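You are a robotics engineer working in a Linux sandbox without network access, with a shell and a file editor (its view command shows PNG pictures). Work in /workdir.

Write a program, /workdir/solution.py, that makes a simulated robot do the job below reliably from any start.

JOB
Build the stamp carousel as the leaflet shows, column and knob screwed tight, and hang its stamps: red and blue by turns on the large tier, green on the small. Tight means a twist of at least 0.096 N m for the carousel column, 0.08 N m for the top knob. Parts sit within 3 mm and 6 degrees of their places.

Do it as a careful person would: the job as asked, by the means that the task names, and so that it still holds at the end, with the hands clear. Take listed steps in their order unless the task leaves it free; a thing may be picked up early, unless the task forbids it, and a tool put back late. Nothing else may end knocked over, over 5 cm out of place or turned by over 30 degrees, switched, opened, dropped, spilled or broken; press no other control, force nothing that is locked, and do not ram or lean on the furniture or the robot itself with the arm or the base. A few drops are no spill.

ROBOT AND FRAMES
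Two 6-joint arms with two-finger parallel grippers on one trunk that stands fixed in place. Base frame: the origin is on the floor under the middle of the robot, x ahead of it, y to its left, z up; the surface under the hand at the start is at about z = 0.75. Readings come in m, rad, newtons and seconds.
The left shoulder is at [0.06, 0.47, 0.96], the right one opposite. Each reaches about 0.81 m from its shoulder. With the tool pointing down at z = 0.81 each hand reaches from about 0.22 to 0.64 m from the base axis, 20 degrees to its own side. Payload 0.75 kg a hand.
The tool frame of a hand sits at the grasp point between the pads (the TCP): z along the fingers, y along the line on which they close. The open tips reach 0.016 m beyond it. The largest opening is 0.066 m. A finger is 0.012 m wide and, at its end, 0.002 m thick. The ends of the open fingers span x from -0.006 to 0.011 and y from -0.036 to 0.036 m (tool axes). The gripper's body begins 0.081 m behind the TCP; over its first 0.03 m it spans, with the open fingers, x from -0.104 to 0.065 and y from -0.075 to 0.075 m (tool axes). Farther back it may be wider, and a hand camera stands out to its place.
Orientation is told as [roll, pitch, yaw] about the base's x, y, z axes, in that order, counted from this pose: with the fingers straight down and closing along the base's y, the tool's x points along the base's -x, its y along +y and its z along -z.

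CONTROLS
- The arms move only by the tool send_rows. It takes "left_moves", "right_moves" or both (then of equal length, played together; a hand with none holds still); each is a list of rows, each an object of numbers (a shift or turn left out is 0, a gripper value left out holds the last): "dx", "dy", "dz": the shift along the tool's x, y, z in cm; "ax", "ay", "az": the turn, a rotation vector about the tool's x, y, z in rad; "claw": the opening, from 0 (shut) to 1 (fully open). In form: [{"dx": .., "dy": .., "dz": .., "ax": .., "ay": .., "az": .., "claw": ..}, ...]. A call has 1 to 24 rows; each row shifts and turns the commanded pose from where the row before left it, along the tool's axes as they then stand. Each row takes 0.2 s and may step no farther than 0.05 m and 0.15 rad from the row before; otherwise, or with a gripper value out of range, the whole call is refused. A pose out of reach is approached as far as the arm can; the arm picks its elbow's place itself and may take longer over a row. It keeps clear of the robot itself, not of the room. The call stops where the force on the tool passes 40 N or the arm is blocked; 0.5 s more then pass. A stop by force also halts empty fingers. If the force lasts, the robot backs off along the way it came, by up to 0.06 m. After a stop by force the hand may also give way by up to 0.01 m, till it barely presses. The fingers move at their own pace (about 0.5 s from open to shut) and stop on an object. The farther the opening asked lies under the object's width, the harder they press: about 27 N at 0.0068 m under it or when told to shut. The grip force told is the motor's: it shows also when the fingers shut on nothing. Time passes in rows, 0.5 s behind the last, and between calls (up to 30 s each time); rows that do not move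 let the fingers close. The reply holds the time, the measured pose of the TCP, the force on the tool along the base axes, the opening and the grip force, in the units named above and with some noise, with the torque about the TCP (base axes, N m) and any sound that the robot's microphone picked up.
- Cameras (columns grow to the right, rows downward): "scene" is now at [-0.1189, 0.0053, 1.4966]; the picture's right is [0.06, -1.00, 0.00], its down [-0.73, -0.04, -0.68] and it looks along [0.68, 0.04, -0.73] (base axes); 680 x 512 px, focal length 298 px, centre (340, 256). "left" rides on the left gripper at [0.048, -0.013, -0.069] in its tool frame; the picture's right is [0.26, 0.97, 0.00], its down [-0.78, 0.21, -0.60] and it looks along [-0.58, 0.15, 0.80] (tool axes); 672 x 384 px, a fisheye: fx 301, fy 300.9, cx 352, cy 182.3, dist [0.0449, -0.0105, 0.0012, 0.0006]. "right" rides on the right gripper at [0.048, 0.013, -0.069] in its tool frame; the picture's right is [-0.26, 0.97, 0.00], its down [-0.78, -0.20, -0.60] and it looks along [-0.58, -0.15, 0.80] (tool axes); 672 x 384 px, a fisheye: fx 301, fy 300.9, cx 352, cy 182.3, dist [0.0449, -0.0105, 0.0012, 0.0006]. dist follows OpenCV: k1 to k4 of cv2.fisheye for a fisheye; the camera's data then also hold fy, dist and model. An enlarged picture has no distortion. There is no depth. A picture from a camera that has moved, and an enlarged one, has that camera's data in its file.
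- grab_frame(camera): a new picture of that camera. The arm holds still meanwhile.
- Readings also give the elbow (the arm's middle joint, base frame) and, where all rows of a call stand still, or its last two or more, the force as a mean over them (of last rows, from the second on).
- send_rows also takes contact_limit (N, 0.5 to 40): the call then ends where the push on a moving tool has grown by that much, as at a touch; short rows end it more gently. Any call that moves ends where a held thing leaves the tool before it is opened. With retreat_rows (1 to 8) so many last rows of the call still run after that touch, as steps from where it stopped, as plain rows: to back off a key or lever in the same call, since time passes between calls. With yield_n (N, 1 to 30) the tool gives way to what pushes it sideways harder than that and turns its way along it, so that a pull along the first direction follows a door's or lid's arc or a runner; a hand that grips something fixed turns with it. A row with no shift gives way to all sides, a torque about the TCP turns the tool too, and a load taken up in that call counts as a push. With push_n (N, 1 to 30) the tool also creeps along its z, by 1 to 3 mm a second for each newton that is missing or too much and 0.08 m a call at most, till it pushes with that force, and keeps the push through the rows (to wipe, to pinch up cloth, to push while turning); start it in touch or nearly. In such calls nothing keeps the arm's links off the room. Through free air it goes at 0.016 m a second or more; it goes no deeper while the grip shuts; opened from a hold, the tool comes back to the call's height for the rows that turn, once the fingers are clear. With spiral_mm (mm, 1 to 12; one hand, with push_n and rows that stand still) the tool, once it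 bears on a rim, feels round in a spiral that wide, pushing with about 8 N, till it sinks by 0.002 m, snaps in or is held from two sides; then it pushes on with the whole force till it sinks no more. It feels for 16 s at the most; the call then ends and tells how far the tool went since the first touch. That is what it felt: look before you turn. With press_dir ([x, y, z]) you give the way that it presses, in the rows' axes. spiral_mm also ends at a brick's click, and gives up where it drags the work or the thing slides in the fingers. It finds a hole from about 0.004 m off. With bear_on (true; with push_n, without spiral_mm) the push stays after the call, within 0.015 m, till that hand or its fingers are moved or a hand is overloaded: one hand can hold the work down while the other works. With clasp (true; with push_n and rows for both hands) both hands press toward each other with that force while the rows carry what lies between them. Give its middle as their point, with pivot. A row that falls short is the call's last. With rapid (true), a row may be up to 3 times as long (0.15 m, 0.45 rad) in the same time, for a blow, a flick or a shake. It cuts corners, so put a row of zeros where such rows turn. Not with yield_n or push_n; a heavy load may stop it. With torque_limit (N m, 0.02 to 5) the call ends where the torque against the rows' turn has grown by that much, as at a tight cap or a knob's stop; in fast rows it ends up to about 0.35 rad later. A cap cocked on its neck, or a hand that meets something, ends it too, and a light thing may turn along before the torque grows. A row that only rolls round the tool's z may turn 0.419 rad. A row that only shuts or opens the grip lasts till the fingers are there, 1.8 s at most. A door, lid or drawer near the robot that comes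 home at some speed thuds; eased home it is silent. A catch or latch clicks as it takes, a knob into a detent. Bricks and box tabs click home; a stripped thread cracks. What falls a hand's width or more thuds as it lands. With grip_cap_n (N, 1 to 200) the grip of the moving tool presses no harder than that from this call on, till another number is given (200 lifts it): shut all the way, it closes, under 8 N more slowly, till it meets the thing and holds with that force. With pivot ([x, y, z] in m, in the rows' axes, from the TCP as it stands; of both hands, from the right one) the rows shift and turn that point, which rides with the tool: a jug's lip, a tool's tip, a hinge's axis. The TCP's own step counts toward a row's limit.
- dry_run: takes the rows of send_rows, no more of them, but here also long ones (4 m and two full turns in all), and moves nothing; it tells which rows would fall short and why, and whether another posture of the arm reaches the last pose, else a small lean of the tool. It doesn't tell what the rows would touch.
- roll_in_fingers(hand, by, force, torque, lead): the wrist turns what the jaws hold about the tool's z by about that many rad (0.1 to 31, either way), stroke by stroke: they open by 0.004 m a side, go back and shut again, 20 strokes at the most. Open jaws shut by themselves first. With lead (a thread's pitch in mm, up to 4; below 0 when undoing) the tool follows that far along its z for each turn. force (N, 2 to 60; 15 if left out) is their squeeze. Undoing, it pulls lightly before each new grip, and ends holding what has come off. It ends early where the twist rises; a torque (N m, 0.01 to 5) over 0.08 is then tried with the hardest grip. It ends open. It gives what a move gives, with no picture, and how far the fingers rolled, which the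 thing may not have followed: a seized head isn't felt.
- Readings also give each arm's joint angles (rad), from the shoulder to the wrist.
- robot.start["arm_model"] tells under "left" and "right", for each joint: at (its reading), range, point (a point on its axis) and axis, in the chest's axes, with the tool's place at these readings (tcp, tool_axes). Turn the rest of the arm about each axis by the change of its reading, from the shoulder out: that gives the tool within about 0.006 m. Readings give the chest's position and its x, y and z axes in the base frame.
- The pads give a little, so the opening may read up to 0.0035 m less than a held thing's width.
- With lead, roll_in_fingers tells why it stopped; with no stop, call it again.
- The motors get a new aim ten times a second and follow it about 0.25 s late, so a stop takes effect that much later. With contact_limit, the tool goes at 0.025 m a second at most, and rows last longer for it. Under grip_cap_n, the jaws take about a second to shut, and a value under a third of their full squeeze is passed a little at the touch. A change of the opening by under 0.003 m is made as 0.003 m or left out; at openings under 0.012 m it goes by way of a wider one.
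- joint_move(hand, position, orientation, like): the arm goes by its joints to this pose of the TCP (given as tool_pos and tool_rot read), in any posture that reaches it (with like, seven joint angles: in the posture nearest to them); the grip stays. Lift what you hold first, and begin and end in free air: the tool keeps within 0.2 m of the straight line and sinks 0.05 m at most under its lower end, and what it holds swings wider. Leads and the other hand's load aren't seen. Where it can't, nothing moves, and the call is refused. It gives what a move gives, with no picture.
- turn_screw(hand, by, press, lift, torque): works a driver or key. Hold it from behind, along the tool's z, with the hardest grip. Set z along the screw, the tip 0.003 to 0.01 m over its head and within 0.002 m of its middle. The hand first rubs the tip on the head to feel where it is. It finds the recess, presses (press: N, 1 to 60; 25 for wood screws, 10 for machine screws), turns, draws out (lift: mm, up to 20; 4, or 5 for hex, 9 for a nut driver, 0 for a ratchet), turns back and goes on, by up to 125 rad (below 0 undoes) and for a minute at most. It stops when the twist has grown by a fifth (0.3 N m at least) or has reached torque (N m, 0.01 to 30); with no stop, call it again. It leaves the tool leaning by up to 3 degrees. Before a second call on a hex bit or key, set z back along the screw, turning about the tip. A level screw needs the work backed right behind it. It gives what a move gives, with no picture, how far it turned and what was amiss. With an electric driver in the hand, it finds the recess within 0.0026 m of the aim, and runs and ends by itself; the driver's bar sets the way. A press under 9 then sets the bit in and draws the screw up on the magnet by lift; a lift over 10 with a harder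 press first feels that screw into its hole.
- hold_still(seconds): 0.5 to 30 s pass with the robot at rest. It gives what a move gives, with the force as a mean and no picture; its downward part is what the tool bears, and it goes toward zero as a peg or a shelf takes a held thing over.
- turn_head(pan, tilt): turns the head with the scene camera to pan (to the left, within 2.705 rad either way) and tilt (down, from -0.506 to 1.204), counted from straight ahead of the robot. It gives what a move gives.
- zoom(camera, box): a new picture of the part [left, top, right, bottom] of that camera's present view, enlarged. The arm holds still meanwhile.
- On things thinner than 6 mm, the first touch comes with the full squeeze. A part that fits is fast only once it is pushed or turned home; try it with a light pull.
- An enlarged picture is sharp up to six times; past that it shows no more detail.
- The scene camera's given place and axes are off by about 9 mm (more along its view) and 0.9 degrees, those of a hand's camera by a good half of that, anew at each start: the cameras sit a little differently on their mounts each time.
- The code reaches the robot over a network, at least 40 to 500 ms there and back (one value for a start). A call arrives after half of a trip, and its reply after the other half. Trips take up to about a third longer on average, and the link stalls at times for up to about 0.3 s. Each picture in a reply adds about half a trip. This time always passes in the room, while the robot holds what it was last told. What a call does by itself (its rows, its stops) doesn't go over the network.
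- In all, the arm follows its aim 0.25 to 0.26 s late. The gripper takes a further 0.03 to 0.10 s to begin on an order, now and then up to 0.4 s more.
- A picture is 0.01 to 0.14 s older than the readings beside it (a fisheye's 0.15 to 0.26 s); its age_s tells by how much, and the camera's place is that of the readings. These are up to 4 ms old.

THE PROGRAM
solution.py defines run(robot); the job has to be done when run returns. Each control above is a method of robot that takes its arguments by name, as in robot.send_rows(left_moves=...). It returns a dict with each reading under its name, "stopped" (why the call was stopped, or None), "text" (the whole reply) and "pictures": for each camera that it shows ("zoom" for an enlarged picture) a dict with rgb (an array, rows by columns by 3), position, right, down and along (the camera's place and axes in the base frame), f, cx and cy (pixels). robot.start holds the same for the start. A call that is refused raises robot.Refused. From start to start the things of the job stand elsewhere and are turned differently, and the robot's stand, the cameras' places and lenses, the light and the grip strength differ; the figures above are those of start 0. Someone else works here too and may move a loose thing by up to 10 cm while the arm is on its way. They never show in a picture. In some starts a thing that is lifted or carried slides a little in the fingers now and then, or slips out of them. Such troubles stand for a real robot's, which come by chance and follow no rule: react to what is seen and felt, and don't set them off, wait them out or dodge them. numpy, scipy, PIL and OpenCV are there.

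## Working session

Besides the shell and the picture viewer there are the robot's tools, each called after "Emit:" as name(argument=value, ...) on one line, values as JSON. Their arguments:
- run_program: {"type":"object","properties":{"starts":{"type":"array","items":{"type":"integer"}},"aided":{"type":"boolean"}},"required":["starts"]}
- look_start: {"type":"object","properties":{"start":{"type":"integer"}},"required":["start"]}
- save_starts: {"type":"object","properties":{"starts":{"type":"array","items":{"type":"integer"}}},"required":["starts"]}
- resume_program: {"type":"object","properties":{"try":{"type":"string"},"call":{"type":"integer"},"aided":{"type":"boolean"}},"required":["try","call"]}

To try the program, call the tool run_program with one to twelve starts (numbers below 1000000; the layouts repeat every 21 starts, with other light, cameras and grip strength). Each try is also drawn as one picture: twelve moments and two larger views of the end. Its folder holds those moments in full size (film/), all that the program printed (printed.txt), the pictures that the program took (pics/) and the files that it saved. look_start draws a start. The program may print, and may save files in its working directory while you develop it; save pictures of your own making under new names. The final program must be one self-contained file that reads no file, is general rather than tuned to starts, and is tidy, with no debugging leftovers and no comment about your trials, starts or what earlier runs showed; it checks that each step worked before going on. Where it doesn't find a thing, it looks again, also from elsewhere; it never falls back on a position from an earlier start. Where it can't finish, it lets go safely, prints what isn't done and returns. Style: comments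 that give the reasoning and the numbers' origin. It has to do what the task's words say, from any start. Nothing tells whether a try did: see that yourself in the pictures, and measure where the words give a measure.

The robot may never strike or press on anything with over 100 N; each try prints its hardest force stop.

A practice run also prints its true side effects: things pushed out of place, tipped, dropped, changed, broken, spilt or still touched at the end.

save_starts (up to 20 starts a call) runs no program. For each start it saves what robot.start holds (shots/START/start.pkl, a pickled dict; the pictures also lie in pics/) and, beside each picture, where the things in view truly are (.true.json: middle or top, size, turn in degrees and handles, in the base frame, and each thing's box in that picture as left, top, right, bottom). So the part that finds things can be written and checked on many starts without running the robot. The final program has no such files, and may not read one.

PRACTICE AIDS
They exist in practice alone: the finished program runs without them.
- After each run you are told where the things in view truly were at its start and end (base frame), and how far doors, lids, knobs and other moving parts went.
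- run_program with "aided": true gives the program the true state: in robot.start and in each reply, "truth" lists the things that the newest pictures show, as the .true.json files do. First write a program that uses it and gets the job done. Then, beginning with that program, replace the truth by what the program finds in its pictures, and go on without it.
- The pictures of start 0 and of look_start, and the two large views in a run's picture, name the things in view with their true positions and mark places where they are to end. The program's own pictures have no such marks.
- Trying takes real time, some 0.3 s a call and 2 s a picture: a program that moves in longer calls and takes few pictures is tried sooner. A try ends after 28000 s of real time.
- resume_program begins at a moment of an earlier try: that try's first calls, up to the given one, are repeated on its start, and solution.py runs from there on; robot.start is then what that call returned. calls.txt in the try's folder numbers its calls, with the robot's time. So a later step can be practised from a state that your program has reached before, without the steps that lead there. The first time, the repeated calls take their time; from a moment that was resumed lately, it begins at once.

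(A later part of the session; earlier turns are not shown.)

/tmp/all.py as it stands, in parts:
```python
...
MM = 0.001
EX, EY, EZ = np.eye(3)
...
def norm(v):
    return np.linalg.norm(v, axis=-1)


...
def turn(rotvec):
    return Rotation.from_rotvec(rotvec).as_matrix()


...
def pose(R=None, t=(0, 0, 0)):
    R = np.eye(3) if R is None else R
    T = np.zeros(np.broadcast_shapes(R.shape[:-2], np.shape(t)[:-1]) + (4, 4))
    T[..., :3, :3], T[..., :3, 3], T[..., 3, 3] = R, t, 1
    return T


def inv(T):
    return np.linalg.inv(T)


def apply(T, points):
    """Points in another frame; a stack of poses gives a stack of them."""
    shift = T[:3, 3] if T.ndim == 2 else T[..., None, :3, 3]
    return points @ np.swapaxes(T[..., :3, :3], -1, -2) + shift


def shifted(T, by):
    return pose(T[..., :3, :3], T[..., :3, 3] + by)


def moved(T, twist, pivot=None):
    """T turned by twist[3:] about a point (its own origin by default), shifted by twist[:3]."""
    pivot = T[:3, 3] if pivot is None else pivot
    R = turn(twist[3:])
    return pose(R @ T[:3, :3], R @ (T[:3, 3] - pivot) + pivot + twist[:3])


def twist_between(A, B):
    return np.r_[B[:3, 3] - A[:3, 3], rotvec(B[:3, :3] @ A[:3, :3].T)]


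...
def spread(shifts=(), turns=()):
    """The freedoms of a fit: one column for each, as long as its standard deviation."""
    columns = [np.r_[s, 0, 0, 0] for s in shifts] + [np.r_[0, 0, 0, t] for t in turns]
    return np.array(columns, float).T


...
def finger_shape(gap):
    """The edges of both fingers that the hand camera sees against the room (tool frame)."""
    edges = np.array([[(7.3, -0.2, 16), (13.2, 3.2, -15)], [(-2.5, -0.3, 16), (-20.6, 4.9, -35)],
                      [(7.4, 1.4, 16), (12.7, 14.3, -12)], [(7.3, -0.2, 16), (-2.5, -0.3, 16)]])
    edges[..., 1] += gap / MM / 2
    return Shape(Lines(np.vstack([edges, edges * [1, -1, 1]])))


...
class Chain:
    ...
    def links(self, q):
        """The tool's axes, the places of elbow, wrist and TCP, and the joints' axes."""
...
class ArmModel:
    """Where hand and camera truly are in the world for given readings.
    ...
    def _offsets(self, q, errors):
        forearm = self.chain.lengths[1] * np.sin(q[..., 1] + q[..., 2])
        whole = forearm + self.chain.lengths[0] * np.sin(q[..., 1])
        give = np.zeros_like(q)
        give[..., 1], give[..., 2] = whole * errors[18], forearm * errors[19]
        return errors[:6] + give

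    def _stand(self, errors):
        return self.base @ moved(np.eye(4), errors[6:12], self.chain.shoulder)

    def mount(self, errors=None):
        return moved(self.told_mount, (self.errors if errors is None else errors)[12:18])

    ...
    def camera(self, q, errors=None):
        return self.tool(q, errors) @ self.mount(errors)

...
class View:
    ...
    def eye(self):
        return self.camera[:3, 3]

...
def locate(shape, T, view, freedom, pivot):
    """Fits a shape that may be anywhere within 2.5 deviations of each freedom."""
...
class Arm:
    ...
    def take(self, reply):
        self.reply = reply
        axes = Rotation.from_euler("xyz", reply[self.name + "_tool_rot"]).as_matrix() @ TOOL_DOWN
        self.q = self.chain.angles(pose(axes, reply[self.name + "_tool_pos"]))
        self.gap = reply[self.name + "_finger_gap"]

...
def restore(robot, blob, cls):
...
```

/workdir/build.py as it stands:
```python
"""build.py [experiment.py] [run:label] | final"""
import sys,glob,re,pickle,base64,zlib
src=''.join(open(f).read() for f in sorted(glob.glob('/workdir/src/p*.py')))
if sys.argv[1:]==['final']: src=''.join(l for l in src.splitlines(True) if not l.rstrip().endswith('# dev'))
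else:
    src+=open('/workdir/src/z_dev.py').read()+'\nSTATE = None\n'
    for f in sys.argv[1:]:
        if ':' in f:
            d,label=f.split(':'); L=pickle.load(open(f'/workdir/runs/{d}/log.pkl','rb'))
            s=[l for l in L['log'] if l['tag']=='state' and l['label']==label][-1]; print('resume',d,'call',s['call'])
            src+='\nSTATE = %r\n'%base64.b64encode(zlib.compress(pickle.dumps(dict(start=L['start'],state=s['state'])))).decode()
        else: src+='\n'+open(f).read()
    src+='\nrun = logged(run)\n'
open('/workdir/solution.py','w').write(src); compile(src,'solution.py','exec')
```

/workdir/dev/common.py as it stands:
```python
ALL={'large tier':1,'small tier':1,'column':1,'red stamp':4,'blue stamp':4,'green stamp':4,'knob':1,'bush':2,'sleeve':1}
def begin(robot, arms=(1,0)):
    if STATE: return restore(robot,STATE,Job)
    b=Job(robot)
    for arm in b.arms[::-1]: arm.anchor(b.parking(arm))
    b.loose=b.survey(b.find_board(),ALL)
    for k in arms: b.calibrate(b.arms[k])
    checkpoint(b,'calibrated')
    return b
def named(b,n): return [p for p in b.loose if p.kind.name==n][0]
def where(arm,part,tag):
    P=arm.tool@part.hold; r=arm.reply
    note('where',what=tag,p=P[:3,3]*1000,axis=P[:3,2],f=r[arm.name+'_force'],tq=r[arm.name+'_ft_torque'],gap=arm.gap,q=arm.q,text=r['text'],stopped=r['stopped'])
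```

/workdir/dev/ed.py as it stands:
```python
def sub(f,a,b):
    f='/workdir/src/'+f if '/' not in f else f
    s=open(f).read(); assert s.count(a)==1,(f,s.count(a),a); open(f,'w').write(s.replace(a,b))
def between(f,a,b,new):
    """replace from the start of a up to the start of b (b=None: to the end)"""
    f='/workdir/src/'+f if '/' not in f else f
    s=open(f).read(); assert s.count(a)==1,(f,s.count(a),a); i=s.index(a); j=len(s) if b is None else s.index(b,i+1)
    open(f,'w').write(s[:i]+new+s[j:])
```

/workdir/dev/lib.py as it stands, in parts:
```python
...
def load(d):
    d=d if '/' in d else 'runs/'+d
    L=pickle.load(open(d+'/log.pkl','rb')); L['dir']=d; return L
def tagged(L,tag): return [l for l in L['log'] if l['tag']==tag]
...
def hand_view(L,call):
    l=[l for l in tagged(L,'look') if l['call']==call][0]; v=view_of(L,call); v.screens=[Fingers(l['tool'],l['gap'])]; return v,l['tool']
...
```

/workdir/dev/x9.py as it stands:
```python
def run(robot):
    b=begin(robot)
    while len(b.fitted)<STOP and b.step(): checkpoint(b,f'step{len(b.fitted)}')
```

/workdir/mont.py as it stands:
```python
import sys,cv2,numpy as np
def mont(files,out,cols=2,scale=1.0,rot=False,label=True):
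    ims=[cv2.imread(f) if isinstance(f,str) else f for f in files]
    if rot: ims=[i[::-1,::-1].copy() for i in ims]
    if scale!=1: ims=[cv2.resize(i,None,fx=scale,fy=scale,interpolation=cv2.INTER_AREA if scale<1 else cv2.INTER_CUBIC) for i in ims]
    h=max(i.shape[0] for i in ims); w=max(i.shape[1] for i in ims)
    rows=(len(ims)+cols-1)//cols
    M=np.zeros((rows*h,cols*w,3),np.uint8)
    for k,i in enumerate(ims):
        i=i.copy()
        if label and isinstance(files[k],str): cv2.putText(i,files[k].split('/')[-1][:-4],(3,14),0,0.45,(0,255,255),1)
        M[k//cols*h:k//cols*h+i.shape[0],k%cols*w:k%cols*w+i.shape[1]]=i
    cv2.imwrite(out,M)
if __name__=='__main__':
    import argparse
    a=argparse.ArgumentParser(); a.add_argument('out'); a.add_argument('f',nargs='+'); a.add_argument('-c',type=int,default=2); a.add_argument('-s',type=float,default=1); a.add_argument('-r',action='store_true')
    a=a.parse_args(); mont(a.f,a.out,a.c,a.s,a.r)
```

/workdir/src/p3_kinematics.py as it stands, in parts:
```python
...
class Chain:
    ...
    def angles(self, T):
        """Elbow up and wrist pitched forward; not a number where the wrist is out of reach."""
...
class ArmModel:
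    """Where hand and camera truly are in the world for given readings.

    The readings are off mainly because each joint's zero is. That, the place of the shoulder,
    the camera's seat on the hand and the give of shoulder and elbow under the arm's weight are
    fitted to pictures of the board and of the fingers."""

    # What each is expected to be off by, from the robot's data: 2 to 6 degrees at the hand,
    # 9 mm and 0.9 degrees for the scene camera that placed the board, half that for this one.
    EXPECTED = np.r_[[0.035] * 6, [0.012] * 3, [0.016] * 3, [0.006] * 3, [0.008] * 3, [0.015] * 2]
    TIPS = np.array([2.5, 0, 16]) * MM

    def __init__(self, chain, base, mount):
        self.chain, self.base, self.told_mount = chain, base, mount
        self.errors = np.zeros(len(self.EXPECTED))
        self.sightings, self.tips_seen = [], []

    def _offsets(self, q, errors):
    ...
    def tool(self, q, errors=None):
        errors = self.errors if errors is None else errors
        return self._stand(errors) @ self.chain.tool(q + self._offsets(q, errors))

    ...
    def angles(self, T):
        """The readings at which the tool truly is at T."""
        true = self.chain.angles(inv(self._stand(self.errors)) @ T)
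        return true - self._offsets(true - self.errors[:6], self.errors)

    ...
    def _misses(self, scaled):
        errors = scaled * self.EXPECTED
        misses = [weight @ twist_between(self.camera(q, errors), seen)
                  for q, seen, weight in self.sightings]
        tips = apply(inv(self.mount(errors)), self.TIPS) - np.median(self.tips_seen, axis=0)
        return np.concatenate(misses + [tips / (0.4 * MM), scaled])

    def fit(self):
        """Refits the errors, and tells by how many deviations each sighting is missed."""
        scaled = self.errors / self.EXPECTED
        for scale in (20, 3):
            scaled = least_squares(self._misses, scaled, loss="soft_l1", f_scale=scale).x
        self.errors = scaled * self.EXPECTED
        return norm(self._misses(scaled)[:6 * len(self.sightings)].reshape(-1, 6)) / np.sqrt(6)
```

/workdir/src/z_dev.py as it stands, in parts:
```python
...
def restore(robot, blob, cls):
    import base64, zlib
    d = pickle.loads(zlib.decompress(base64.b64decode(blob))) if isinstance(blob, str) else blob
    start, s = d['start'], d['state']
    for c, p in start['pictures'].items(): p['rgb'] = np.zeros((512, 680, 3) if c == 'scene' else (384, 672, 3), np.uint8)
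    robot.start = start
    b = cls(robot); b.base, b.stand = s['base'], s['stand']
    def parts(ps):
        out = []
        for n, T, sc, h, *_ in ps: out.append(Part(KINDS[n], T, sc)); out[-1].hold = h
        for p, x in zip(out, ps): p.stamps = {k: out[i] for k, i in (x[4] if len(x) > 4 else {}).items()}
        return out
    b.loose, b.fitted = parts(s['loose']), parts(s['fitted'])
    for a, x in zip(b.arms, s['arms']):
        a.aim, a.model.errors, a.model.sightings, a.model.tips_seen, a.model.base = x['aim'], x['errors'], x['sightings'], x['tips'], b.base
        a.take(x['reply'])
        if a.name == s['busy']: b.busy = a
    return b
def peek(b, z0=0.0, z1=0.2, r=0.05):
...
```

View /tmp/a.png

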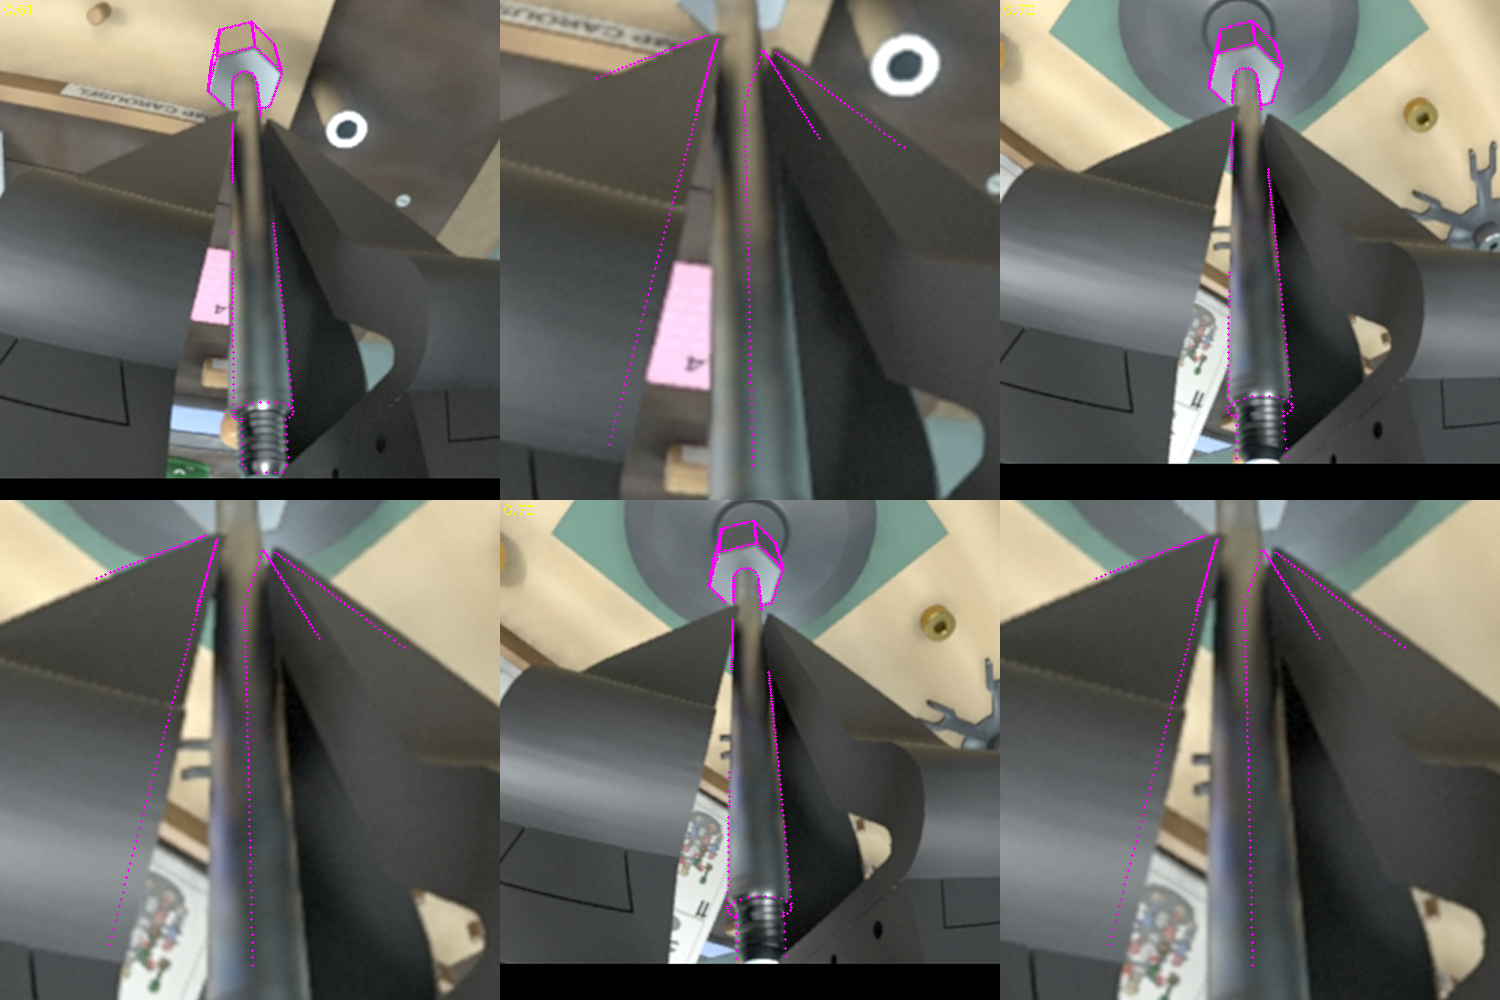

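```bash
cd /workdir && cat > /tmp/t3.py <<'E'
exec(open('/workdir/dev/lib.py').read())
class R: pass
for run in ('016_start1','016_start5','016_start7'):
    L=load(run)
    st=tagged(L,'state')[0]
    b=restore(R(),dict(start=L['start'],state=st['state']),Job)
    for a in b.arms:
        m=a.model; tips=np.array([apply(m.mount(),t) for t in m.tips_seen])-m.TIPS
        print(run,a.name,'tips in tool',np.median(tips,0)*1e3,'sd',tips.std(0)*1e3,'mount',m.errors[12:18]*1e3, len(tips))
    out=[]
    for l in tagged(L,'look'):
        if l['arm']=='scene' or l['call']<st['call']: continue
        if len(out)>14: break
        v,tool=hand_view(L,l['call']); v.screens=[]
        g=locate(finger_shape(l['gap']),tool,v,spread(np.eye(3)*1.5*MM),apply(tool,ArmModel.TIPS))
        out.append(1); print('   ',l['call'],l['arm'],f"gap {l['gap']*1e3:.1f} {g.score:.2f}",(inv(tool)@g.pose)[:3,3]*1e3)
E
python3 /tmp/t3.py
```

```text
016_start1 left tips in tool [ 1.44 -0.26 -0.2 ] sd [0.09 0.08 0.11] mount [-3.67  0.21  5.9   5.36 -5.3  -0.99] 9
016_start1 right tips in tool [ 0.06 -0.53  0.35] sd [0.11 0.13 0.29] mount [-0.45 -1.77 -5.72  8.9  -4.34 -1.39] 9
    49 left gap 22.6 0.85 [ 1.66 -0.22 -0.69]
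    56 left gap 7.2 0.73 [ 1.54 -0.31 -0.37]
    58 left gap 7.2 0.80 [ 2.08 -0.47 -1.89]
    60 left gap 7.2 0.79 [ 2.19 -0.48 -2.16]
    74 left gap 18.2 0.88 [ 2.31 -0.45 -2.32]
    86 left gap 18.2 0.89 [ 2.12 -0.41 -1.72]
    95 left gap 18.2 0.86 [ 2.02 -0.37 -1.46]
    103 left gap 18.2 0.83 [ 2.09 -0.41 -1.7 ]
    111 left gap 18.2 0.88 [ 2.16 -0.4  -1.89]
    120 left gap 18.2 0.87 [ 2.11 -0.38 -1.73]
    127 left gap 18.0 0.87 [ 2.09 -0.38 -1.64]
    136 left gap 18.0 0.87 [ 2.38 -0.46 -2.48]
    145 left gap 18.2 0.88 [ 2.13 -0.41 -1.77]
    149 left gap 38.4 0.82 [ 1.61 -0.29 -0.71]
    165 left gap 38.4 0.84 [ 1.7  -0.29 -0.86]
016_start5 left tips in tool [ 1.3   0.41 -0.69] sd [0.06 0.05 0.12] mount [-1.18  2.85 -5.95  1.02 -1.84  0.22] 9
016_start5 right tips in tool [ 0.09 -0.58 -0.23] sd [0.04 0.06 0.16] mount [-3.77  0.11  1.91  1.04  1.3  -1.32] 9
    48 left gap 22.1 0.89 [ 2.39  0.1  -3.65]
    55 left gap 7.0 0.67 [ 2.69 -0.24 -4.31]
    57 left gap 7.0 0.70 [ 2.51 -0.21 -3.92]
    59 left gap 7.0 0.69 [ 1.52 -0.03 -1.46]
    72 left gap 18.2 0.89 [ 1.93  0.19 -2.61]
    78 left gap 18.2 0.91 [ 1.96  0.18 -2.59]
    84 left gap 18.2 0.91 [ 2.03  0.16 -2.77]
    95 left gap 18.2 0.90 [ 1.91  0.18 -2.46]
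    101 left gap 18.2 0.90 [ 1.87  0.2  -2.33]
    108 left gap 18.2 0.90 [ 1.91  0.18 -2.44]
    114 left gap 18.2 0.91 [ 1.84  0.21 -2.26]
    120 left gap 18.2 0.91 [ 1.91  0.18 -2.44]
    128 left gap 18.0 0.91 [ 2.18  0.09 -3.07]
    137 left gap 18.0 0.91 [ 1.96  0.16 -2.61]
    148 left gap 18.2 0.91 [ 2.11  0.14 -2.97]
016_start7 left tips in tool [ 0.83  1.53 -0.21] sd [0.06 0.07 0.19] mount [ 3.93 -1.94 -6.8  -2.37 -0.92 -1.93] 9
016_start7 right tips in tool [ 1.29 -0.72 -0.02] sd [0.16 0.1  0.29] mount [  9.97  10.54 -17.52  10.03 -12.38   0.99] 9
    48 left gap 22.4 0.65 [ 1.88  1.12 -2.67]
    52 left gap 7.3 0.51 [-0.83  1.84  3.46]
    54 left gap 7.3 0.63 [ 0.66  1.36 -0.02]
    56 left gap 7.3 0.61 [ 0.68  1.35 -0.04]
    67 left gap 18.2 0.80 [ 1.39  1.18 -1.63]
    79 left gap 17.8 0.81 [ 2.61  0.81 -4.5 ]
    88 left gap 17.8 0.81 [ 2.16  0.95 -3.39]
    97 left gap 17.8 0.81 [ 2.04  0.98 -3.1 ]
    106 left gap 17.8 0.80 [ 2.14  0.97 -3.33]
    113 left gap 17.8 0.79 [ 2.06  0.97 -3.13]
    121 left gap 17.8 0.79 [ 2.6   0.82 -4.47]
    128 left gap 17.8 0.79 [ 2.24  0.91 -3.56]
    135 left gap 17.8 0.79 [ 2.6   0.81 -4.46]
    139 left gap 38.1 0.87 [ 1.    1.39 -0.85]
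    157 left gap 38.1 0.88 [ 0.99  1.34 -0.63]
```

```bash
cd /workdir && cat > /tmp/t4.py <<'E'
exec(open('/workdir/dev/lib.py').read())
class R: pass
for run in ('016_start1','016_start5','016_start7'):
    L=load(run)
    st=tagged(L,'state')[0]
    b=restore(R(),dict(start=L['start'],state=st['state']),Job)
    for a in b.arms:
        m=a.model
        def misses(scaled,sig,exp):
            errors = scaled * exp
            ms = [w @ twist_between(m.camera(q, errors), seen) for q, seen, w in m.sightings]
            tips = apply(inv(m.mount(errors)), m.TIPS) - np.median(m.tips_seen, axis=0)
            return np.concatenate(ms + [tips / sig, scaled])
        print(run,a.name)
        for sig in (10e-3,0.4e-3,0.03e-3):
            exp=m.EXPECTED
            x=least_squares(misses,m.errors/exp,loss='soft_l1',f_scale=3,args=(sig,exp)).x; e=x*exp
            r=misses(x,sig,exp); n=len(m.sightings)
            d=np.array([twist_between(m.camera(q,e),seen) for q,seen,w in m.sightings])
            tips=apply(m.mount(e),np.median(m.tips_seen,axis=0))-m.TIPS
            print(f"  sig {sig*1e3:5.2f} chi2 {(r[:6*n]**2).sum():6.1f} prior {(x**2).sum():5.1f} tips",tips*1e3,'rms mm/mrad',np.sqrt((d**2).mean(0))*1e3,'q',e[:6]*1e3,'give',e[18:]*1e3)
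E
python3 /tmp/t4.py
```

```text
016_start1 left
  sig 10.00 chi2   55.8 prior   9.8 tips [ 2.25 -0.21 -0.38] rms mm/mrad [0.91 0.5  0.54 0.96 1.74 1.56] q [ 21.41  -9.26  -2.5  -21.45  14.93 -23.18] give [ 5.56 22.67]
  sig  0.40 chi2   61.7 prior  10.1 tips [ 1.44 -0.2  -0.2 ] rms mm/mrad [0.79 0.45 0.67 0.93 1.97 1.48] q [ 21.65  -5.94  -3.97 -21.43  14.36 -22.95] give [ 2.48 24.84]
  sig  0.03 chi2  103.6 prior  11.5 tips [ 0.02 -0.   -0.  ] rms mm/mrad [1.13 0.83 0.94 1.49 3.43 1.44] q [ 22.18   0.18  -6.77 -21.17  13.52 -22.79] give [-2.74 28.65]
016_start1 right
  sig 10.00 chi2   66.8 prior  13.2 tips [ 0.18 -0.77  1.08] rms mm/mrad [0.69 0.71 0.79 1.9  2.69 2.38] q [ -5.57   2.7   -7.96  81.16 -18.78 -42.71] give [-7.58  3.91]
  sig  0.40 chi2   68.9 prior  13.6 tips [ 0.04 -0.61  0.34] rms mm/mrad [0.64 0.77 0.8  1.96 2.61 2.33] q [ -5.1    2.85  -8.33  81.44 -18.38 -42.69] give [-7.49  3.91]
  sig  0.03 chi2   81.8 prior  13.9 tips [ 0.   -0.01  0.  ] rms mm/mrad [0.61 0.98 0.8  2.   2.48 2.27] q [ -4.69   2.15  -8.34  81.91 -18.11 -43.81] give [-7.28  4.17]
016_start5 left
  sig 10.00 chi2   27.1 prior   3.2 tips [ 1.69  0.5  -0.96] rms mm/mrad [0.82 0.47 0.6  0.58 2.35 1.15] q [ 1.48 -4.64 -4.78  5.68  3.18 14.83] give [2.58 6.42]
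  sig  0.40 chi2   30.9 prior   3.0 tips [ 1.31  0.4  -0.67] rms mm/mrad [0.81 0.41 0.64 0.62 2.24 1.1 ] q [ 1.78 -2.32 -5.63  5.63  2.72 15.49] give [1.01 6.25]
  sig  0.03 chi2   91.1 prior   2.9 tips [ 0.02  0.01 -0.01] rms mm/mrad [1.3  0.57 0.88 1.2  2.61 1.14] q [ 2.46  4.24 -7.99  5.41  1.29 17.08] give [-3.41  6.1 ]
016_start5 right
  sig 10.00 chi2   28.8 prior   6.9 tips [ 0.01 -0.78 -0.61] rms mm/mrad [0.37 0.53 0.72 1.05 1.83 0.95] q [ 15.97  11.64  -3.67 -50.77  36.45 -35.5 ] give [ -5.4  -16.41]
  sig  0.40 chi2   29.7 prior   7.2 tips [ 0.06 -0.6  -0.24] rms mm/mrad [0.39 0.51 0.71 1.02 1.74 0.97] q [ 16.22  12.37  -3.6  -50.68  36.2  -35.71] give [ -6.16 -17.54]
  sig  0.03 chi2   40.5 prior   7.9 tips [ 0.   -0.01 -0.  ] rms mm/mrad [0.57 0.62 0.7  1.08 1.65 1.13] q [ 17.18  12.8   -2.76 -50.38  35.91 -36.01] give [ -6.61 -20.13]
016_start7 left
  sig 10.00 chi2   26.9 prior   5.4 tips [ 1.19  2.05 -0.32] rms mm/mrad [0.94 0.9  0.6  1.35 2.41 1.35] q [  4.58   8.69   8.09 -30.6   19.59 -23.38] give [ 2.68 -1.88]
  sig  0.40 chi2   31.5 prior   5.4 tips [ 0.83  1.56 -0.21] rms mm/mrad [1.03 0.94 0.61 1.32 2.46 1.19] q [  4.41   9.65   7.37 -30.84  19.46 -22.74] give [ 1.16 -0.94]
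  sig  0.03 chi2   92.8 prior   5.8 tips [ 0.01  0.02 -0.  ] rms mm/mrad [1.59 1.13 0.72 1.32 2.82 0.97] q [  4.14  11.44   5.51 -31.62  19.45 -20.91] give [-2.15  1.35]
016_start7 right
  sig 10.00 chi2   21.6 prior  20.9 tips [ 1.78 -0.9   0.33] rms mm/mrad [1.22 0.34 0.46 0.47 2.93 1.6 ] q [  2.75   8.07 -14.18 -18.48 -12.87  19.62] give [-2.1   9.36]
  sig  0.40 chi2   25.8 prior  20.9 tips [ 1.28 -0.72 -0.05] rms mm/mrad [1.23 0.34 0.48 0.57 2.92 1.61] q [  3.11  10.09 -14.79 -18.36 -12.76  19.44] give [-3.37  8.43]
  sig  0.03 chi2   88.5 prior  20.7 tips [ 0.02 -0.01 -0.  ] rms mm/mrad [1.77 0.58 0.81 1.46 3.54 1.68] q [  4.5   15.41 -16.37 -17.78 -13.45  18.94] give [-7.69  8.07]
```

```bash
cd /workdir && cat > /tmp/t5.py <<'E'
exec(open('/workdir/dev/lib.py').read())
class R: pass
arms=[]
for run in ('016_start1','016_start5','016_start7','010_start0'):
    L=load(run)
    st=tagged(L,'state')
    if not st: continue
    try: b=restore(R(),dict(start=L['start'],state=st[0]['state']),Job)
    except Exception as e: print(run,e); continue
    arms+=[a for a in b.arms if len(a.model.sightings)>5]
print(len(arms))
def grav(m,q):
    hand,pts,axes=m.chain.links(q)
    com=pts[2]+hand@np.array([-0.02,0,-0.10]); lever=com-pts[1]
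    return np.array([np.cross(lever,-EZ)@axes[k] for k in (3,4,5)])
def cam(m,q,e,mode,x):
    dq=m._offsets(q,e).copy(); post=np.eye(4); lengths=m.chain.lengths.copy()
    if mode=='wristgive': dq[3:]+=x*0.1*grav(m,q)
    if mode=='wristplay': dq[3:]+=x*0.01*np.tanh(grav(m,q)/0.003)
    if mode=='scale': dq+=x*0.01*q
    if mode=='scale012': dq[:3]+=x*0.01*q[:3]
    if mode=='scale345': dq[3:]+=x*0.01*q[3:]
    if mode=='ecc5': dq[5]+=0.01*(x[0]*np.sin(q[5])+x[1]*np.cos(q[5]))
    if mode=='lengths': m.chain.lengths=lengths+x*0.003
    if mode=='tool': post=pose(t=x*0.002)
    T=m._stand(e)@m.chain.tool(q+dq); m.chain.lengths=lengths
    if mode=='bend': 
        w=T@pose(turn(-(q+dq)[5]*EZ)); T=w@moved(np.eye(4),np.r_[x[:2]*.002,0,x[2:]*.01,0])@pose(turn((q+dq)[5]*EZ))
    C=T@post@m.mount(e)
    if mode=='focal': C=shifted(C,x[0]*0.01*C[:3,2]*(-C[2,3]/C[2,2]))
    if mode=='boardscale': C=pose(C[:3,:3],C[:3,3]*(1+0.01*x[0]))
    if mode=='camrel': C=C@pose(t=x*0.01*norm(C[:3,3]))
    return C
modes=dict(none=0,wristgive=3,wristplay=3,scale=6,scale012=3,scale345=3,ecc5=2,lengths=3,tool=3,bend=4,focal=1,boardscale=1,camrel=3)
for mode,n in modes.items():
    out=[]; xs=[]
    for a in arms:
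        m=a.model
        def misses(s):
            e=s[:20]*m.EXPECTED
            ms=[w@twist_between(cam(m,q,e,mode,s[20:]),seen) for q,seen,w in m.sightings]
            tips=apply(inv(m.mount(e)),m.TIPS)-np.median(m.tips_seen,axis=0)
            return np.concatenate(ms+[tips/0.1e-3,s])
        r=least_squares(misses,np.r_[m.errors/m.EXPECTED,np.zeros(n)]); out.append(2*r.cost); xs.append(r.x[20:])
    print(f"{mode:10s} {n}",np.round(out),round(sum(out)), np.round(xs,1).tolist() if n<4 else '')
E
python3 /tmp/t5.py
```

```text
8
none       0 [111.  94.  86.  47.  92. 100.  60.  45.] 635 [[], [], [], [], [], [], [], []]
wristgive  3 [105.  90.  63.  41.  90.  98.  58.  41.] 585 [[0.4, 0.1, 0.0], [-0.2, -0.3, -0.0], [0.6, 0.6, 0.0], [0.3, 0.1, -0.0], [0.2, 0.2, -0.0], [0.3, 0.0, -0.1], [0.1, 0.1, 0.0], [0.3, 0.1, -0.0]]
wristplay  3 [85. 76. 74. 45. 90. 83. 55. 44.] 553 [[0.3, 0.2, 0.0], [-0.2, -0.3, -0.1], [0.3, 0.1, 0.8], [0.1, 0.0, -0.2], [0.0, 0.0, -1.0], [0.3, 0.1, -0.9], [0.1, 0.1, 0.1], [0.1, 0.1, 0.0]]
scale      6 [77. 62. 76. 36. 82. 96. 54. 40.] 523 
scale012   3 [93. 70. 80. 44. 89. 99. 57. 43.] 576 [[0.2, -0.5, -0.3], [-0.6, -0.2, -0.1], [0.2, 0.4, 0.0], [-0.2, 0.1, 0.0], [0.1, 0.2, -0.1], [-0.1, -0.1, -0.1], [-0.1, 0.1, -0.1], [0.1, 0.1, -0.1]]
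scale345   3 [90. 85. 80. 39. 85. 97. 56. 43.] 574 [[-0.4, 0.1, -0.3], [0.1, 0.3, 0.1], [-0.2, -0.2, -0.1], [-0.4, -0.1, -0.1], [-0.2, 0.0, -0.2], [-0.1, 0.1, -0.1], [-0.1, 0.1, -0.1], [-0.2, 0.0, -0.0]]
ecc5       2 [97. 93. 85. 44. 87. 87. 58. 44.] 594 [[-0.2, 0.2], [0.0, 0.1], [-0.1, -0.1], [0.0, 0.2], [-0.2, -0.1], [-0.2, 0.3], [-0.1, -0.0], [-0.0, 0.1]]
lengths    3 [89. 87. 55. 37. 75. 92. 49. 37.] 521 [[-0.6, 0.3, -0.6], [-0.2, -0.2, 0.1], [-0.1, -0.1, -1.1], [-0.4, -0.5, -0.7], [-0.5, -0.2, -0.8], [-0.2, -0.0, -0.6], [-0.2, 0.1, -0.5], [-0.3, -0.1, -0.6]]
tool       3 [67. 81. 31. 36. 34. 43. 27. 38.] 357 [[1.1, -0.1, -0.1], [0.1, -0.4, 0.5], [0.8, 0.3, -0.5], [0.0, -0.4, -0.3], [0.6, 1.0, -0.2], [0.9, -0.4, 0.1], [0.7, -0.1, -0.1], [0.1, -0.2, -0.5]]
bend       4 [105.  93.  85.  34.  86.  95.  55.  41.] 593 
focal      1 [99. 90. 53. 47. 92. 87. 36. 41.] 545 [[-0.3], [0.1], [-0.3], [-0.0], [-0.0], [-0.2], [-0.3], [-0.1]]
boardscale 1 [110.  88.  83.  45.  89. 100.  59.  45.] 619 [[-0.1], [-0.3], [0.2], [-0.2], [-0.2], [0.0], [0.1], [-0.0]]
camrel     3 [76. 82. 46. 38. 42. 55. 35. 42.] 415 [[0.1, -0.6, -0.2], [-0.2, -0.1, 0.2], [0.2, -0.2, -0.3], [-0.2, 0.2, -0.1], [0.6, 0.0, -0.1], [-0.3, -0.4, -0.1], [0.1, -0.1, -0.3], [-0.1, 0.0, -0.1]]
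```

```bash
cd /workdir && cat > /tmp/e.py <<'E'
exec(open('/workdir/dev/ed.py').read())
sub('p3_kinematics.py','''    The readings are off mainly because each joint's zero is. That, the place of the shoulder,
    the camera's seat on the hand and the give of shoulder and elbow under the arm's weight are
    fitted to pictures of the board and of the fingers."""''','''    The readings are off mainly because each joint's zero is. That, the place of the shoulder,
    the camera's seat on the hand, the give of shoulder and elbow under the arm's weight and the
    fingers' offset from the hand's axis are fitted to pictures of the board and the fingers."""''')
sub('p3_kinematics.py','''    EXPECTED = np.r_[[0.035] * 6, [0.012] * 3, [0.016] * 3, [0.006] * 3, [0.008] * 3, [0.015] * 2]''',
'''    EXPECTED = np.r_[[0.035] * 6, [0.012] * 3, [0.016] * 3, [0.006] * 3, [0.008] * 3, [0.015] * 2,
                     [0.001] * 3]''')
sub('p3_kinematics.py','''        return self._stand(errors) @ self.chain.tool(q + self._offsets(q, errors))''',
'''        hand = self.chain.tool(q + self._offsets(q, errors))
        return self._stand(errors) @ hand @ pose(t=errors[20:])''')
sub('p3_kinematics.py','''self.chain.angles(inv(self._stand(self.errors)) @ T)''','''self.chain.angles(inv(self._stand(self.errors)) @ T @ pose(t=-self.errors[20:]))''')
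sub('p3_kinematics.py','tips / (0.4 * MM)','tips / (0.1 * MM)')
sub('z_dev.py','''        a.take(x['reply'])
''','''        a.take(x['reply'])
        if len(a.model.errors) < 23: a.model.errors = np.r_[a.model.errors, 0, 0, 0]; a.model.fit()
''')
E
python3 /tmp/e.py
sed -i 's/STOP=30/STOP=11/' dev/stop.py; python3 build.py dev/common.py dev/stop.py dev/x9.py 016_start1:step6
```

```text
resume 016_start1 call 330
```

Emit:
resume_program(try="016_start1", call=330)

```text
start 1: the program ran to its end; ended at 1301 s after 323 calls; force stops 0; side effects: none; picture: runs/017_start1/film.png
truly, at the start (base frame, m): brass bush middle [0.337, 0.168, 0.767], turned -90.0 degrees; brass bush middle [0.39, 0.165, 0.767], turned -90.0 degrees; spacer sleeve middle [0.547, 0.418, 0.775], turned 84.0 degrees; large tier middle [0.401, 0.3, 0.771], turned -68.0 degrees; small tier middle [0.511, 0.188, 0.77], turned -45.0 degrees; red round stamp middle [0.409, -0.15, 0.795], turned -90.0 degrees; blue round stamp middle [0.351, -0.076, 0.795], turned -81.0 degrees; red round stamp middle [0.521, -0.197, 0.795], turned 49.0 degrees; blue round stamp middle [0.402, -0.308, 0.783], turned -98.0 degrees; red round stamp middle [0.333, -0.317, 0.783], turned -62.0 degrees; blue round stamp middle [0.452, -0.176, 0.795], turned 162.0 degrees; red round stamp middle [0.361, -0.149, 0.795], turned 147.0 degrees; blue round stamp middle [0.409, -0.208, 0.795], turned -90.0 degrees; green round stamp middle [0.492, -0.129, 0.795], turned -105.0 degrees; green round stamp middle [0.343, -0.208, 0.795], turned -90.0 degrees; green round stamp middle [0.502, -0.313, 0.783], turned -136.0 degrees
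truly, at the end (base frame, m): brass bush middle [0.419, 0.056, 0.923], turned 82.0 degrees; brass bush middle [0.42, 0.056, 0.827], turned -5.0 degrees; spacer sleeve middle [0.419, 0.056, 0.876], turned 125.0 degrees; large tier middle [0.419, 0.056, 0.841], turned -34.0 degrees; small tier middle [0.419, 0.056, 0.909], turned 57.0 degrees; red round stamp middle [0.458, 0.114, 0.821], turned 160.0 degrees; blue round stamp middle [0.351, -0.076, 0.795], turned -81.0 degrees; red round stamp middle [0.478, 0.017, 0.821], turned 135.0 degrees; blue round stamp middle [0.402, -0.308, 0.783], turned -98.0 degrees; red round stamp middle [0.379, -0.003, 0.821], turned -127.0 degrees; blue round stamp middle [0.452, -0.176, 0.795], turned 162.0 degrees; red round stamp middle [0.362, 0.095, 0.821], turned -6.0 degrees; blue round stamp middle [0.409, -0.208, 0.795], turned -90.0 degrees; green round stamp middle [0.492, -0.129, 0.795], turned -105.0 degrees; green round stamp middle [0.343, -0.208, 0.795], turned -90.0 degrees; green round stamp middle [0.502, -0.313, 0.783], turned -136.0 degrees
```

```bash
cd /workdir && python3 dev/r.py 017_start1 | cut -c1-170
```

```text
c0 t0 plan knob right 4.8 lean 30
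c5 t694 resting knob 0.83 1.00 grip [  22.4 -308.8   16.1] d [-2.6  1.2  0.1] rot [0. 0. 0.]
c10 t702 gripped knob gap 28.8 miss [-0.2 -0.6 -1. ]
c12 t704 held knob 0.88 0.95 grip [ 1.2 -0.  11.6] d [-1.  -0.  -0.3] rot [ 0.2  0.  -0.1]
c14 t708 held knob 0.90 0.97 grip [ 1.3 -0.1 11.1] d [ 0.1 -0.1 -0.4] rot [ 0.  -0.4 -0. ]
c14 t708 stack 0.69 0.18 [-10.    5.3  -0.1]
c16 t711 held knob 0.89 0.97 grip [ 1.3 -0.1 11.1] d [ 0.  0. -0.] rot [-0.  0.  0.]
c16 t711 stack 0.65 0.16 [-10.8   5.   -0.1]
c21 t720 first stroke [-10.7   5.1 173.6] tilt [-0.4 -0.6] f [-0.4 -3.2 -1.5] tq [0.01, 0.01, 0.05] gap 28.8  
c22 t721 pulled [-11.    5.1 173.5] tilt [-0.1 -0.5] f [ 2.7  4.5 -5.2] tq [0.04, -0.12, 0.04] gap 28.8  
c25 t724 stack 0.74 0.24 [-9.6  5.5  0.3]
c34 t741 stroke 1.3 torque 0.08 gap 28.8 miss [ 0.2 -0.7 -4. ] []
c36 t742 stack 0.70 0.24 [-9.1  5.6  0.2]
c44 t758 stroke 2.6 torque 0.12 gap 29.3 miss [ 1.3  0.1 -0.2] []
c46 t759 stack 0.70 0.25 [-9.   5.6  0.1]
c51 t771 stroke 3.9 torque 0.13 gap 28.8 miss [ 1.  -0.4  1.1] []
c53 t772 stack 0.70 0.24 [-9.   5.7  0.1]
c59 t785 stroke 5.2 torque 0.11 gap 28.8 miss [ 1.3  0.1 -0.6] []
c61 t786 stack 0.67 0.24 [-9.1  5.7  0.2]
c64 t795 stroke 6.5 torque 0.09 gap 29.3 miss [ 1.9 -0.  -0.6] []
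c66 t796 stack 0.71 0.24 [-8.9  5.7  0.3]
c72 t809 stroke 7.9 torque 0.12 gap 28.8 miss [ 1.7 -0.3 -1.2] []
c74 t810 stack 0.71 0.27 [-9.   5.9  0.6]
c79 t822 stroke 9.2 torque 0.10 gap 28.8 miss [ 1.1 -0.7 -1.5] []
c81 t824 stack 0.68 0.26 [-9.   6.4  0.6]
c86 t835 stroke 10.5 torque 0.15 gap 29.3 miss [0.9 0.3 0.4] []
c88 t836 stack 0.74 0.24 [-9.1  6.3  0.3]
c97 t853 stroke 11.8 torque 0.08 gap 28.8 miss [ 2.7  0.3 -0.1] []
c99 t854 stack 0.71 0.26 [-9.   6.4  0.9]
c105 t867 stroke 13.1 torque 0.12 gap 28.8 miss [2.1 0.5 1.8] []
c107 t868 stack 0.69 0.26 [-9.1  6.4  0.6]
c112 t880 stroke 14.4 torque 0.05 gap 29.3 miss [ 1.1 -0.3  0.2] []
c114 t881 stack 0.69 0.26 [-9.4  6.4  0.7]
c117 t890 stroke 15.7 torque 0.14 gap 29.0 miss [ 1.7 -0.2  0.6] []
c119 t891 stack 0.68 0.26 [-9.1  6.6  0.7]
c122 t900 stroke 17.0 torque 0.13 gap 28.8 miss [ 1.5 -0.1  0.9] []
c124 t901 stack 0.71 0.26 [-9.2  6.7  1. ]
c130 t914 stroke 18.3 torque 0.06 gap 29.3 miss [ 0.4 -0.5  0.7] []
c132 t916 stack 0.74 0.25 [-9.1  6.8  1. ]
c137 t927 stroke 19.6 torque 0.08 gap 29.0 miss [ 1.1 -0.4  0.8] []
c139 t928 stack 0.71 0.26 [-9.   7.   0.8]
c144 t940 stroke 20.9 torque 0.10 gap 28.8 miss [ 1.1  0.1 -0. ] []
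c146 t941 stack 0.72 0.25 [-9.   6.8  1. ]
c150 t951 stroke 22.3 torque 0.09 gap 29.0 miss [ 1.1 -0.3  0.8] []
c152 t953 stack 0.74 0.26 [-9.2  7.1  0.9]
c155 t961 stroke 23.6 torque 0.12 gap 29.3 miss [ 0.8 -0.  -1.2] []
c157 t963 stack 0.73 0.25 [-9.2  6.8  1.2]
c162 t974 stroke 24.9 torque 0.09 gap 28.8 miss [ 1.2 -0.   1.4] []
c164 t976 stack 0.74 0.25 [-9.   7.2  1.1]
c169 t987 stroke 26.2 torque 0.09 gap 29.0 miss [1.5 0.1 1.6] []
c171 t988 stack 0.67 0.25 [-8.5  7.1  0.8]
c175 t998 stroke 27.5 torque 0.14 gap 29.3 miss [ 1.3 -0.1 -1.4] []
c177 t1000 stack 0.72 0.26 [-8.9  7.1  1.1]
c186 t1017 stroke 28.8 torque 0.07 gap 28.8 miss [1.6 0.  2.1] []
c188 t1018 stack 0.70 0.26 [-8.7  7.2  0.8]
c194 t1031 stroke 30.1 torque 0.07 gap 28.8 miss [ 1.1 -0.   1.6] []
c196 t1033 stack 0.72 0.23 [-8.5  7.4  0.3]
c199 t1041 stroke 31.4 torque 0.09 gap 29.3 miss [ 1.6 -0.1 -1.2] []
c201 t1043 stack 0.70 0.23 [-8.1  7.6  0.2]
c208 t1057 stroke 32.7 torque 0.09 gap 28.8 miss [ 1.3 -0.2 -0.5] []
c210 t1058 stack 0.72 0.24 [-9.5  7.2  0.3]
c217 t1073 stroke 34.0 torque 0.13 gap 28.8 miss [ 1.  -0.   0.1] []
c219 t1074 stack 0.70 0.23 [-9.4  7.2  0.1]
c223 t1084 stroke 35.3 torque 0.11 gap 29.3 miss [1.8 0.  0.7] []
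c225 t1086 stack 0.71 0.23 [-9.3  7.5 -0.1]
c229 t1096 stroke 36.7 torque 0.29 gap 29.5 miss [-2.  -0.8 -0.4] []
c231 t1097 stack 0.71 0.22 [-9.1  7.7 -0.2]
c234 t1106 stroke 38.0 torque 0.30 gap 29.3 miss [-0.3 -0.   0.9] []
c237 t1109 STATE step7
c238 t1109 resting large tier 0.81 0.90 grip [-9.8  6.5 81.5] d [-0.7 -1.2 -0.5] rot [-0.   0.  -0.6]
c238 t1109 resting small tier 0.74 0.91 grip [-10.1   6.4 150. ] d [-1.  -1.3 -0. ] rot [ 0.   0.  -0.4]
c238 t1109 plan red stamp right 1.1 lean 20
c238 t1109 fork 6 aside 0.21 cost 0.68
c240 t1116 resting red stamp 0.83 1.00 grip [  91.3 -245.8   55.4] d [ 0.7  1.2 -0.1] rot [0. 0. 0.]
c243 t1122 gripped red stamp gap 20.4 miss [-0.6 -0.7  0.2]
c245 t1123 held red stamp 0.79 0.95 grip [ 1.6 -0.1 10.1] d [-0.7 -0.1 -0.4] rot [-0.  -0.3  0. ]
c247 t1128 held red stamp 0.78 0.94 grip [ 1.6 -0.  10.1] d [ 0.1  0.  -0. ] rot [ 0.2 -0.4 -0.1]
c247 t1128 resting large tier 0.71 0.26 grip [-8.3  7.6 80.9] d [ 0.8 -0.2 -1.1] rot [ 0.  -0.   0.1]
c251 t1136 in fork, miss [0.6 0.3 0.9] [-58.8 -41.3  25. ] tilt [0.  0.1] f [-1.1 -2.2  0.4] tq [0.09, -0.05, 0.02] gap 20.4  
c254 t1140 resting large tier 0.63 0.54 grip [-9.1  8.  82.1] d [0.  0.3 0.1] rot [ 0.  -0.   0.2]
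c254 t1140 resting red stamp 0.72 1.00 grip [-59.2 -41.8  82.4] d [-0.1 -0.8  1.8] rot [-0.  -0.6  0. ]
c254 t1140 STATE step8
c254 t1140 plan red stamp right 1.2 lean 20
c254 t1140 fork 0 aside -1.37 cost inf
c259 t1162 pushed large tier by -1.37 of -1.37 with right cost 0.70
c260 t1162 resting large tier 0.53 0.90 grip [-9.4  6.4 80. ] d [-0.3 -1.3 -2. ] rot [ 0.  -0.   0.1]
c260 t1162 resting small tier 0.59 0.93 grip [-12.1   6.4 151.4] d [-3.  -1.4  1.4] rot [-0.  -0.  11.9]
c260 t1162 fork 0 aside -0.00 cost 0.67
c262 t1166 resting red stamp 0.82 0.93 grip [ -20.4 -198.9   55.5] d [0.9 1.1 0. ] rot [0. 0. 0.]
c264 t1170 gripped red stamp gap 20.6 miss [-0.7 -0.6 -0.5]
c266 t1172 held red stamp 0.78 0.95 grip [ 1.8 -0.2 11.1] d [-0.4 -0.2 -0.1] rot [ 0.8 -0.2 -0.3]
c268 t1178 held red stamp SLID 0.78 0.97 grip [3.4 0.  8.5] d [ 1.6  0.2 -2.6] rot [ 0.3 -1.6 -0.1]
c268 t1178 resting large tier 0.68 0.26 grip [-7.9  8.6 80.6] d [ 1.2  0.8 -1.4] rot [-0.   0.  -0.3]
c272 t1186 in fork, miss [ 0.1  0.7 -1.7] [-47.3 -49.5  27.4] tilt [0.  0.1] f [-3.2 -4.3  1.5] tq [0.06, -0.05, -0.02] gap 20.4  
c275 t1189 resting large tier 0.64 0.54 grip [-9.2  8.8 82. ] d [-0.1  1.  -0. ] rot [ 0.  -0.   0.4]
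c275 t1189 resting red stamp 0.76 1.00 grip [-48.7 -50.5  83.2] d [-0.5 -1.2  2.6] rot [-0.  -0.7 -0. ]
c275 t1189 STATE step9
c275 t1189 plan red stamp right 1.4 lean 20
c275 t1189 fork 2 aside -1.57 cost inf
c280 t1212 pushed large tier by -1.57 of -1.57 with right cost 0.81
c281 t1212 resting large tier 0.54 0.91 grip [-9.8  7.  81.5] d [-0.7 -0.7 -0.5] rot [ 0.  -0.   0.6]
c281 t1212 resting small tier 0.59 0.93 grip [-12.    6.7 151.4] d [-2.9 -1.   1.4] rot [-0.  -0.   0.2]
c281 t1212 fork 2 aside -0.01 cost 0.66
c283 t1217 resting red stamp 0.80 0.97 grip [ -68.8 -197.8   55.6] d [0.5 1.2 0.1] rot [0. 0. 0.]
c285 t1221 gripped red stamp gap 20.6 miss [-0.2 -0.7  1.1]
c287 t1223 held red stamp 0.71 0.96 grip [0.5 0.1 9.4] d [-1.1  0.1 -0.4] rot [-0.3 -0.3  0.1]
c289 t1228 held red stamp 0.73 0.95 grip [0.4 0.2 9.3] d [-0.2  0.1 -0.1] rot [-0.1 -0.2  0. ]
c289 t1228 resting large tier 0.72 0.25 grip [-10.    7.3  82. ] d [-0.9 -0.4 -0. ] rot [-0.   0.  -0.9]
c294 t1237 in fork, miss [-0.4 -1.2 -1.5] [-48.8 -48.7  28.6] tilt [-0.2 -0.2] f [ 1.2  2.2 -0.8] tq [-0.09, 0.06, 0.0] gap 20.6  
c297 t1240 resting large tier 0.65 0.54 grip [-9.4  9.2 80.9] d [-0.3  1.4 -1.1] rot [ 0.  -0.   0.3]
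c297 t1240 resting red stamp 0.78 1.00 grip [-49.8 -49.8  82.3] d [-1.2 -0.9  2.8] rot [ 0.  -0.5  0. ]
c297 t1240 STATE step10
c297 t1240 plan red stamp right 1.5 lean 20
c297 t1240 fork 4 aside -1.57 cost inf
c302 t1263 pushed large tier by -1.57 of -1.57 with right cost 0.81
c303 t1263 resting large tier 0.51 0.91 grip [-9.7  6.7 80.6] d [-0.6 -1.  -1.4] rot [-0.   0.  -0.8]
c303 t1263 resting small tier 0.60 0.93 grip [ -9.4   6.7 148.4] d [-0.3 -1.1 -1.6] rot [ 0.   0.  -0.9]
c303 t1263 fork 4 aside 0.01 cost 0.68
c305 t1269 resting red stamp 0.77 0.94 grip [ -97.4 -366.6   43.7] d [-0.4  0.9  0.2] rot [0. 0. 0.]
c312 t1280 gripped red stamp gap 20.6 miss [ 0.8 -0.1  0.3]
c314 t1282 held red stamp SLID 0.77 0.96 grip [0.7 0.  8.9] d [-1.2  0.  -1.6] rot [ 1.4 -0.8 -0.5]
c316 t1289 held red stamp 0.79 0.97 grip [0.8 0.1 8.9] d [ 0.1  0.  -0. ] rot [-0.1 -0.1  0. ]
c316 t1289 resting large tier 0.71 0.23 grip [-11.4   5.2  83.7] d [-2.3 -2.5  1.7] rot [ 0.  -0.   0.3]
c320 t1297 in fork, miss [ 0.4 -0.2 -1.6] [-51.1 -51.9  30.4] tilt [-0.   0.2] f [ 0.9 -0.4 -1.1] tq [0.03, -0.01, -0.02] gap 20.6  
c323 t1301 resting large tier 0.65 0.50 grip [-10.9   5.8  83.6] d [-1.8 -1.9  1.6] rot [ 0.  -0.   0.1]
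c323 t1301 resting red stamp 0.81 1.00 grip [-51.8 -53.1  84.3] d [-1.3 -1.2  2.2] rot [ 0.5 -0.7  0. ]
c323 t1301 STATE step11
```

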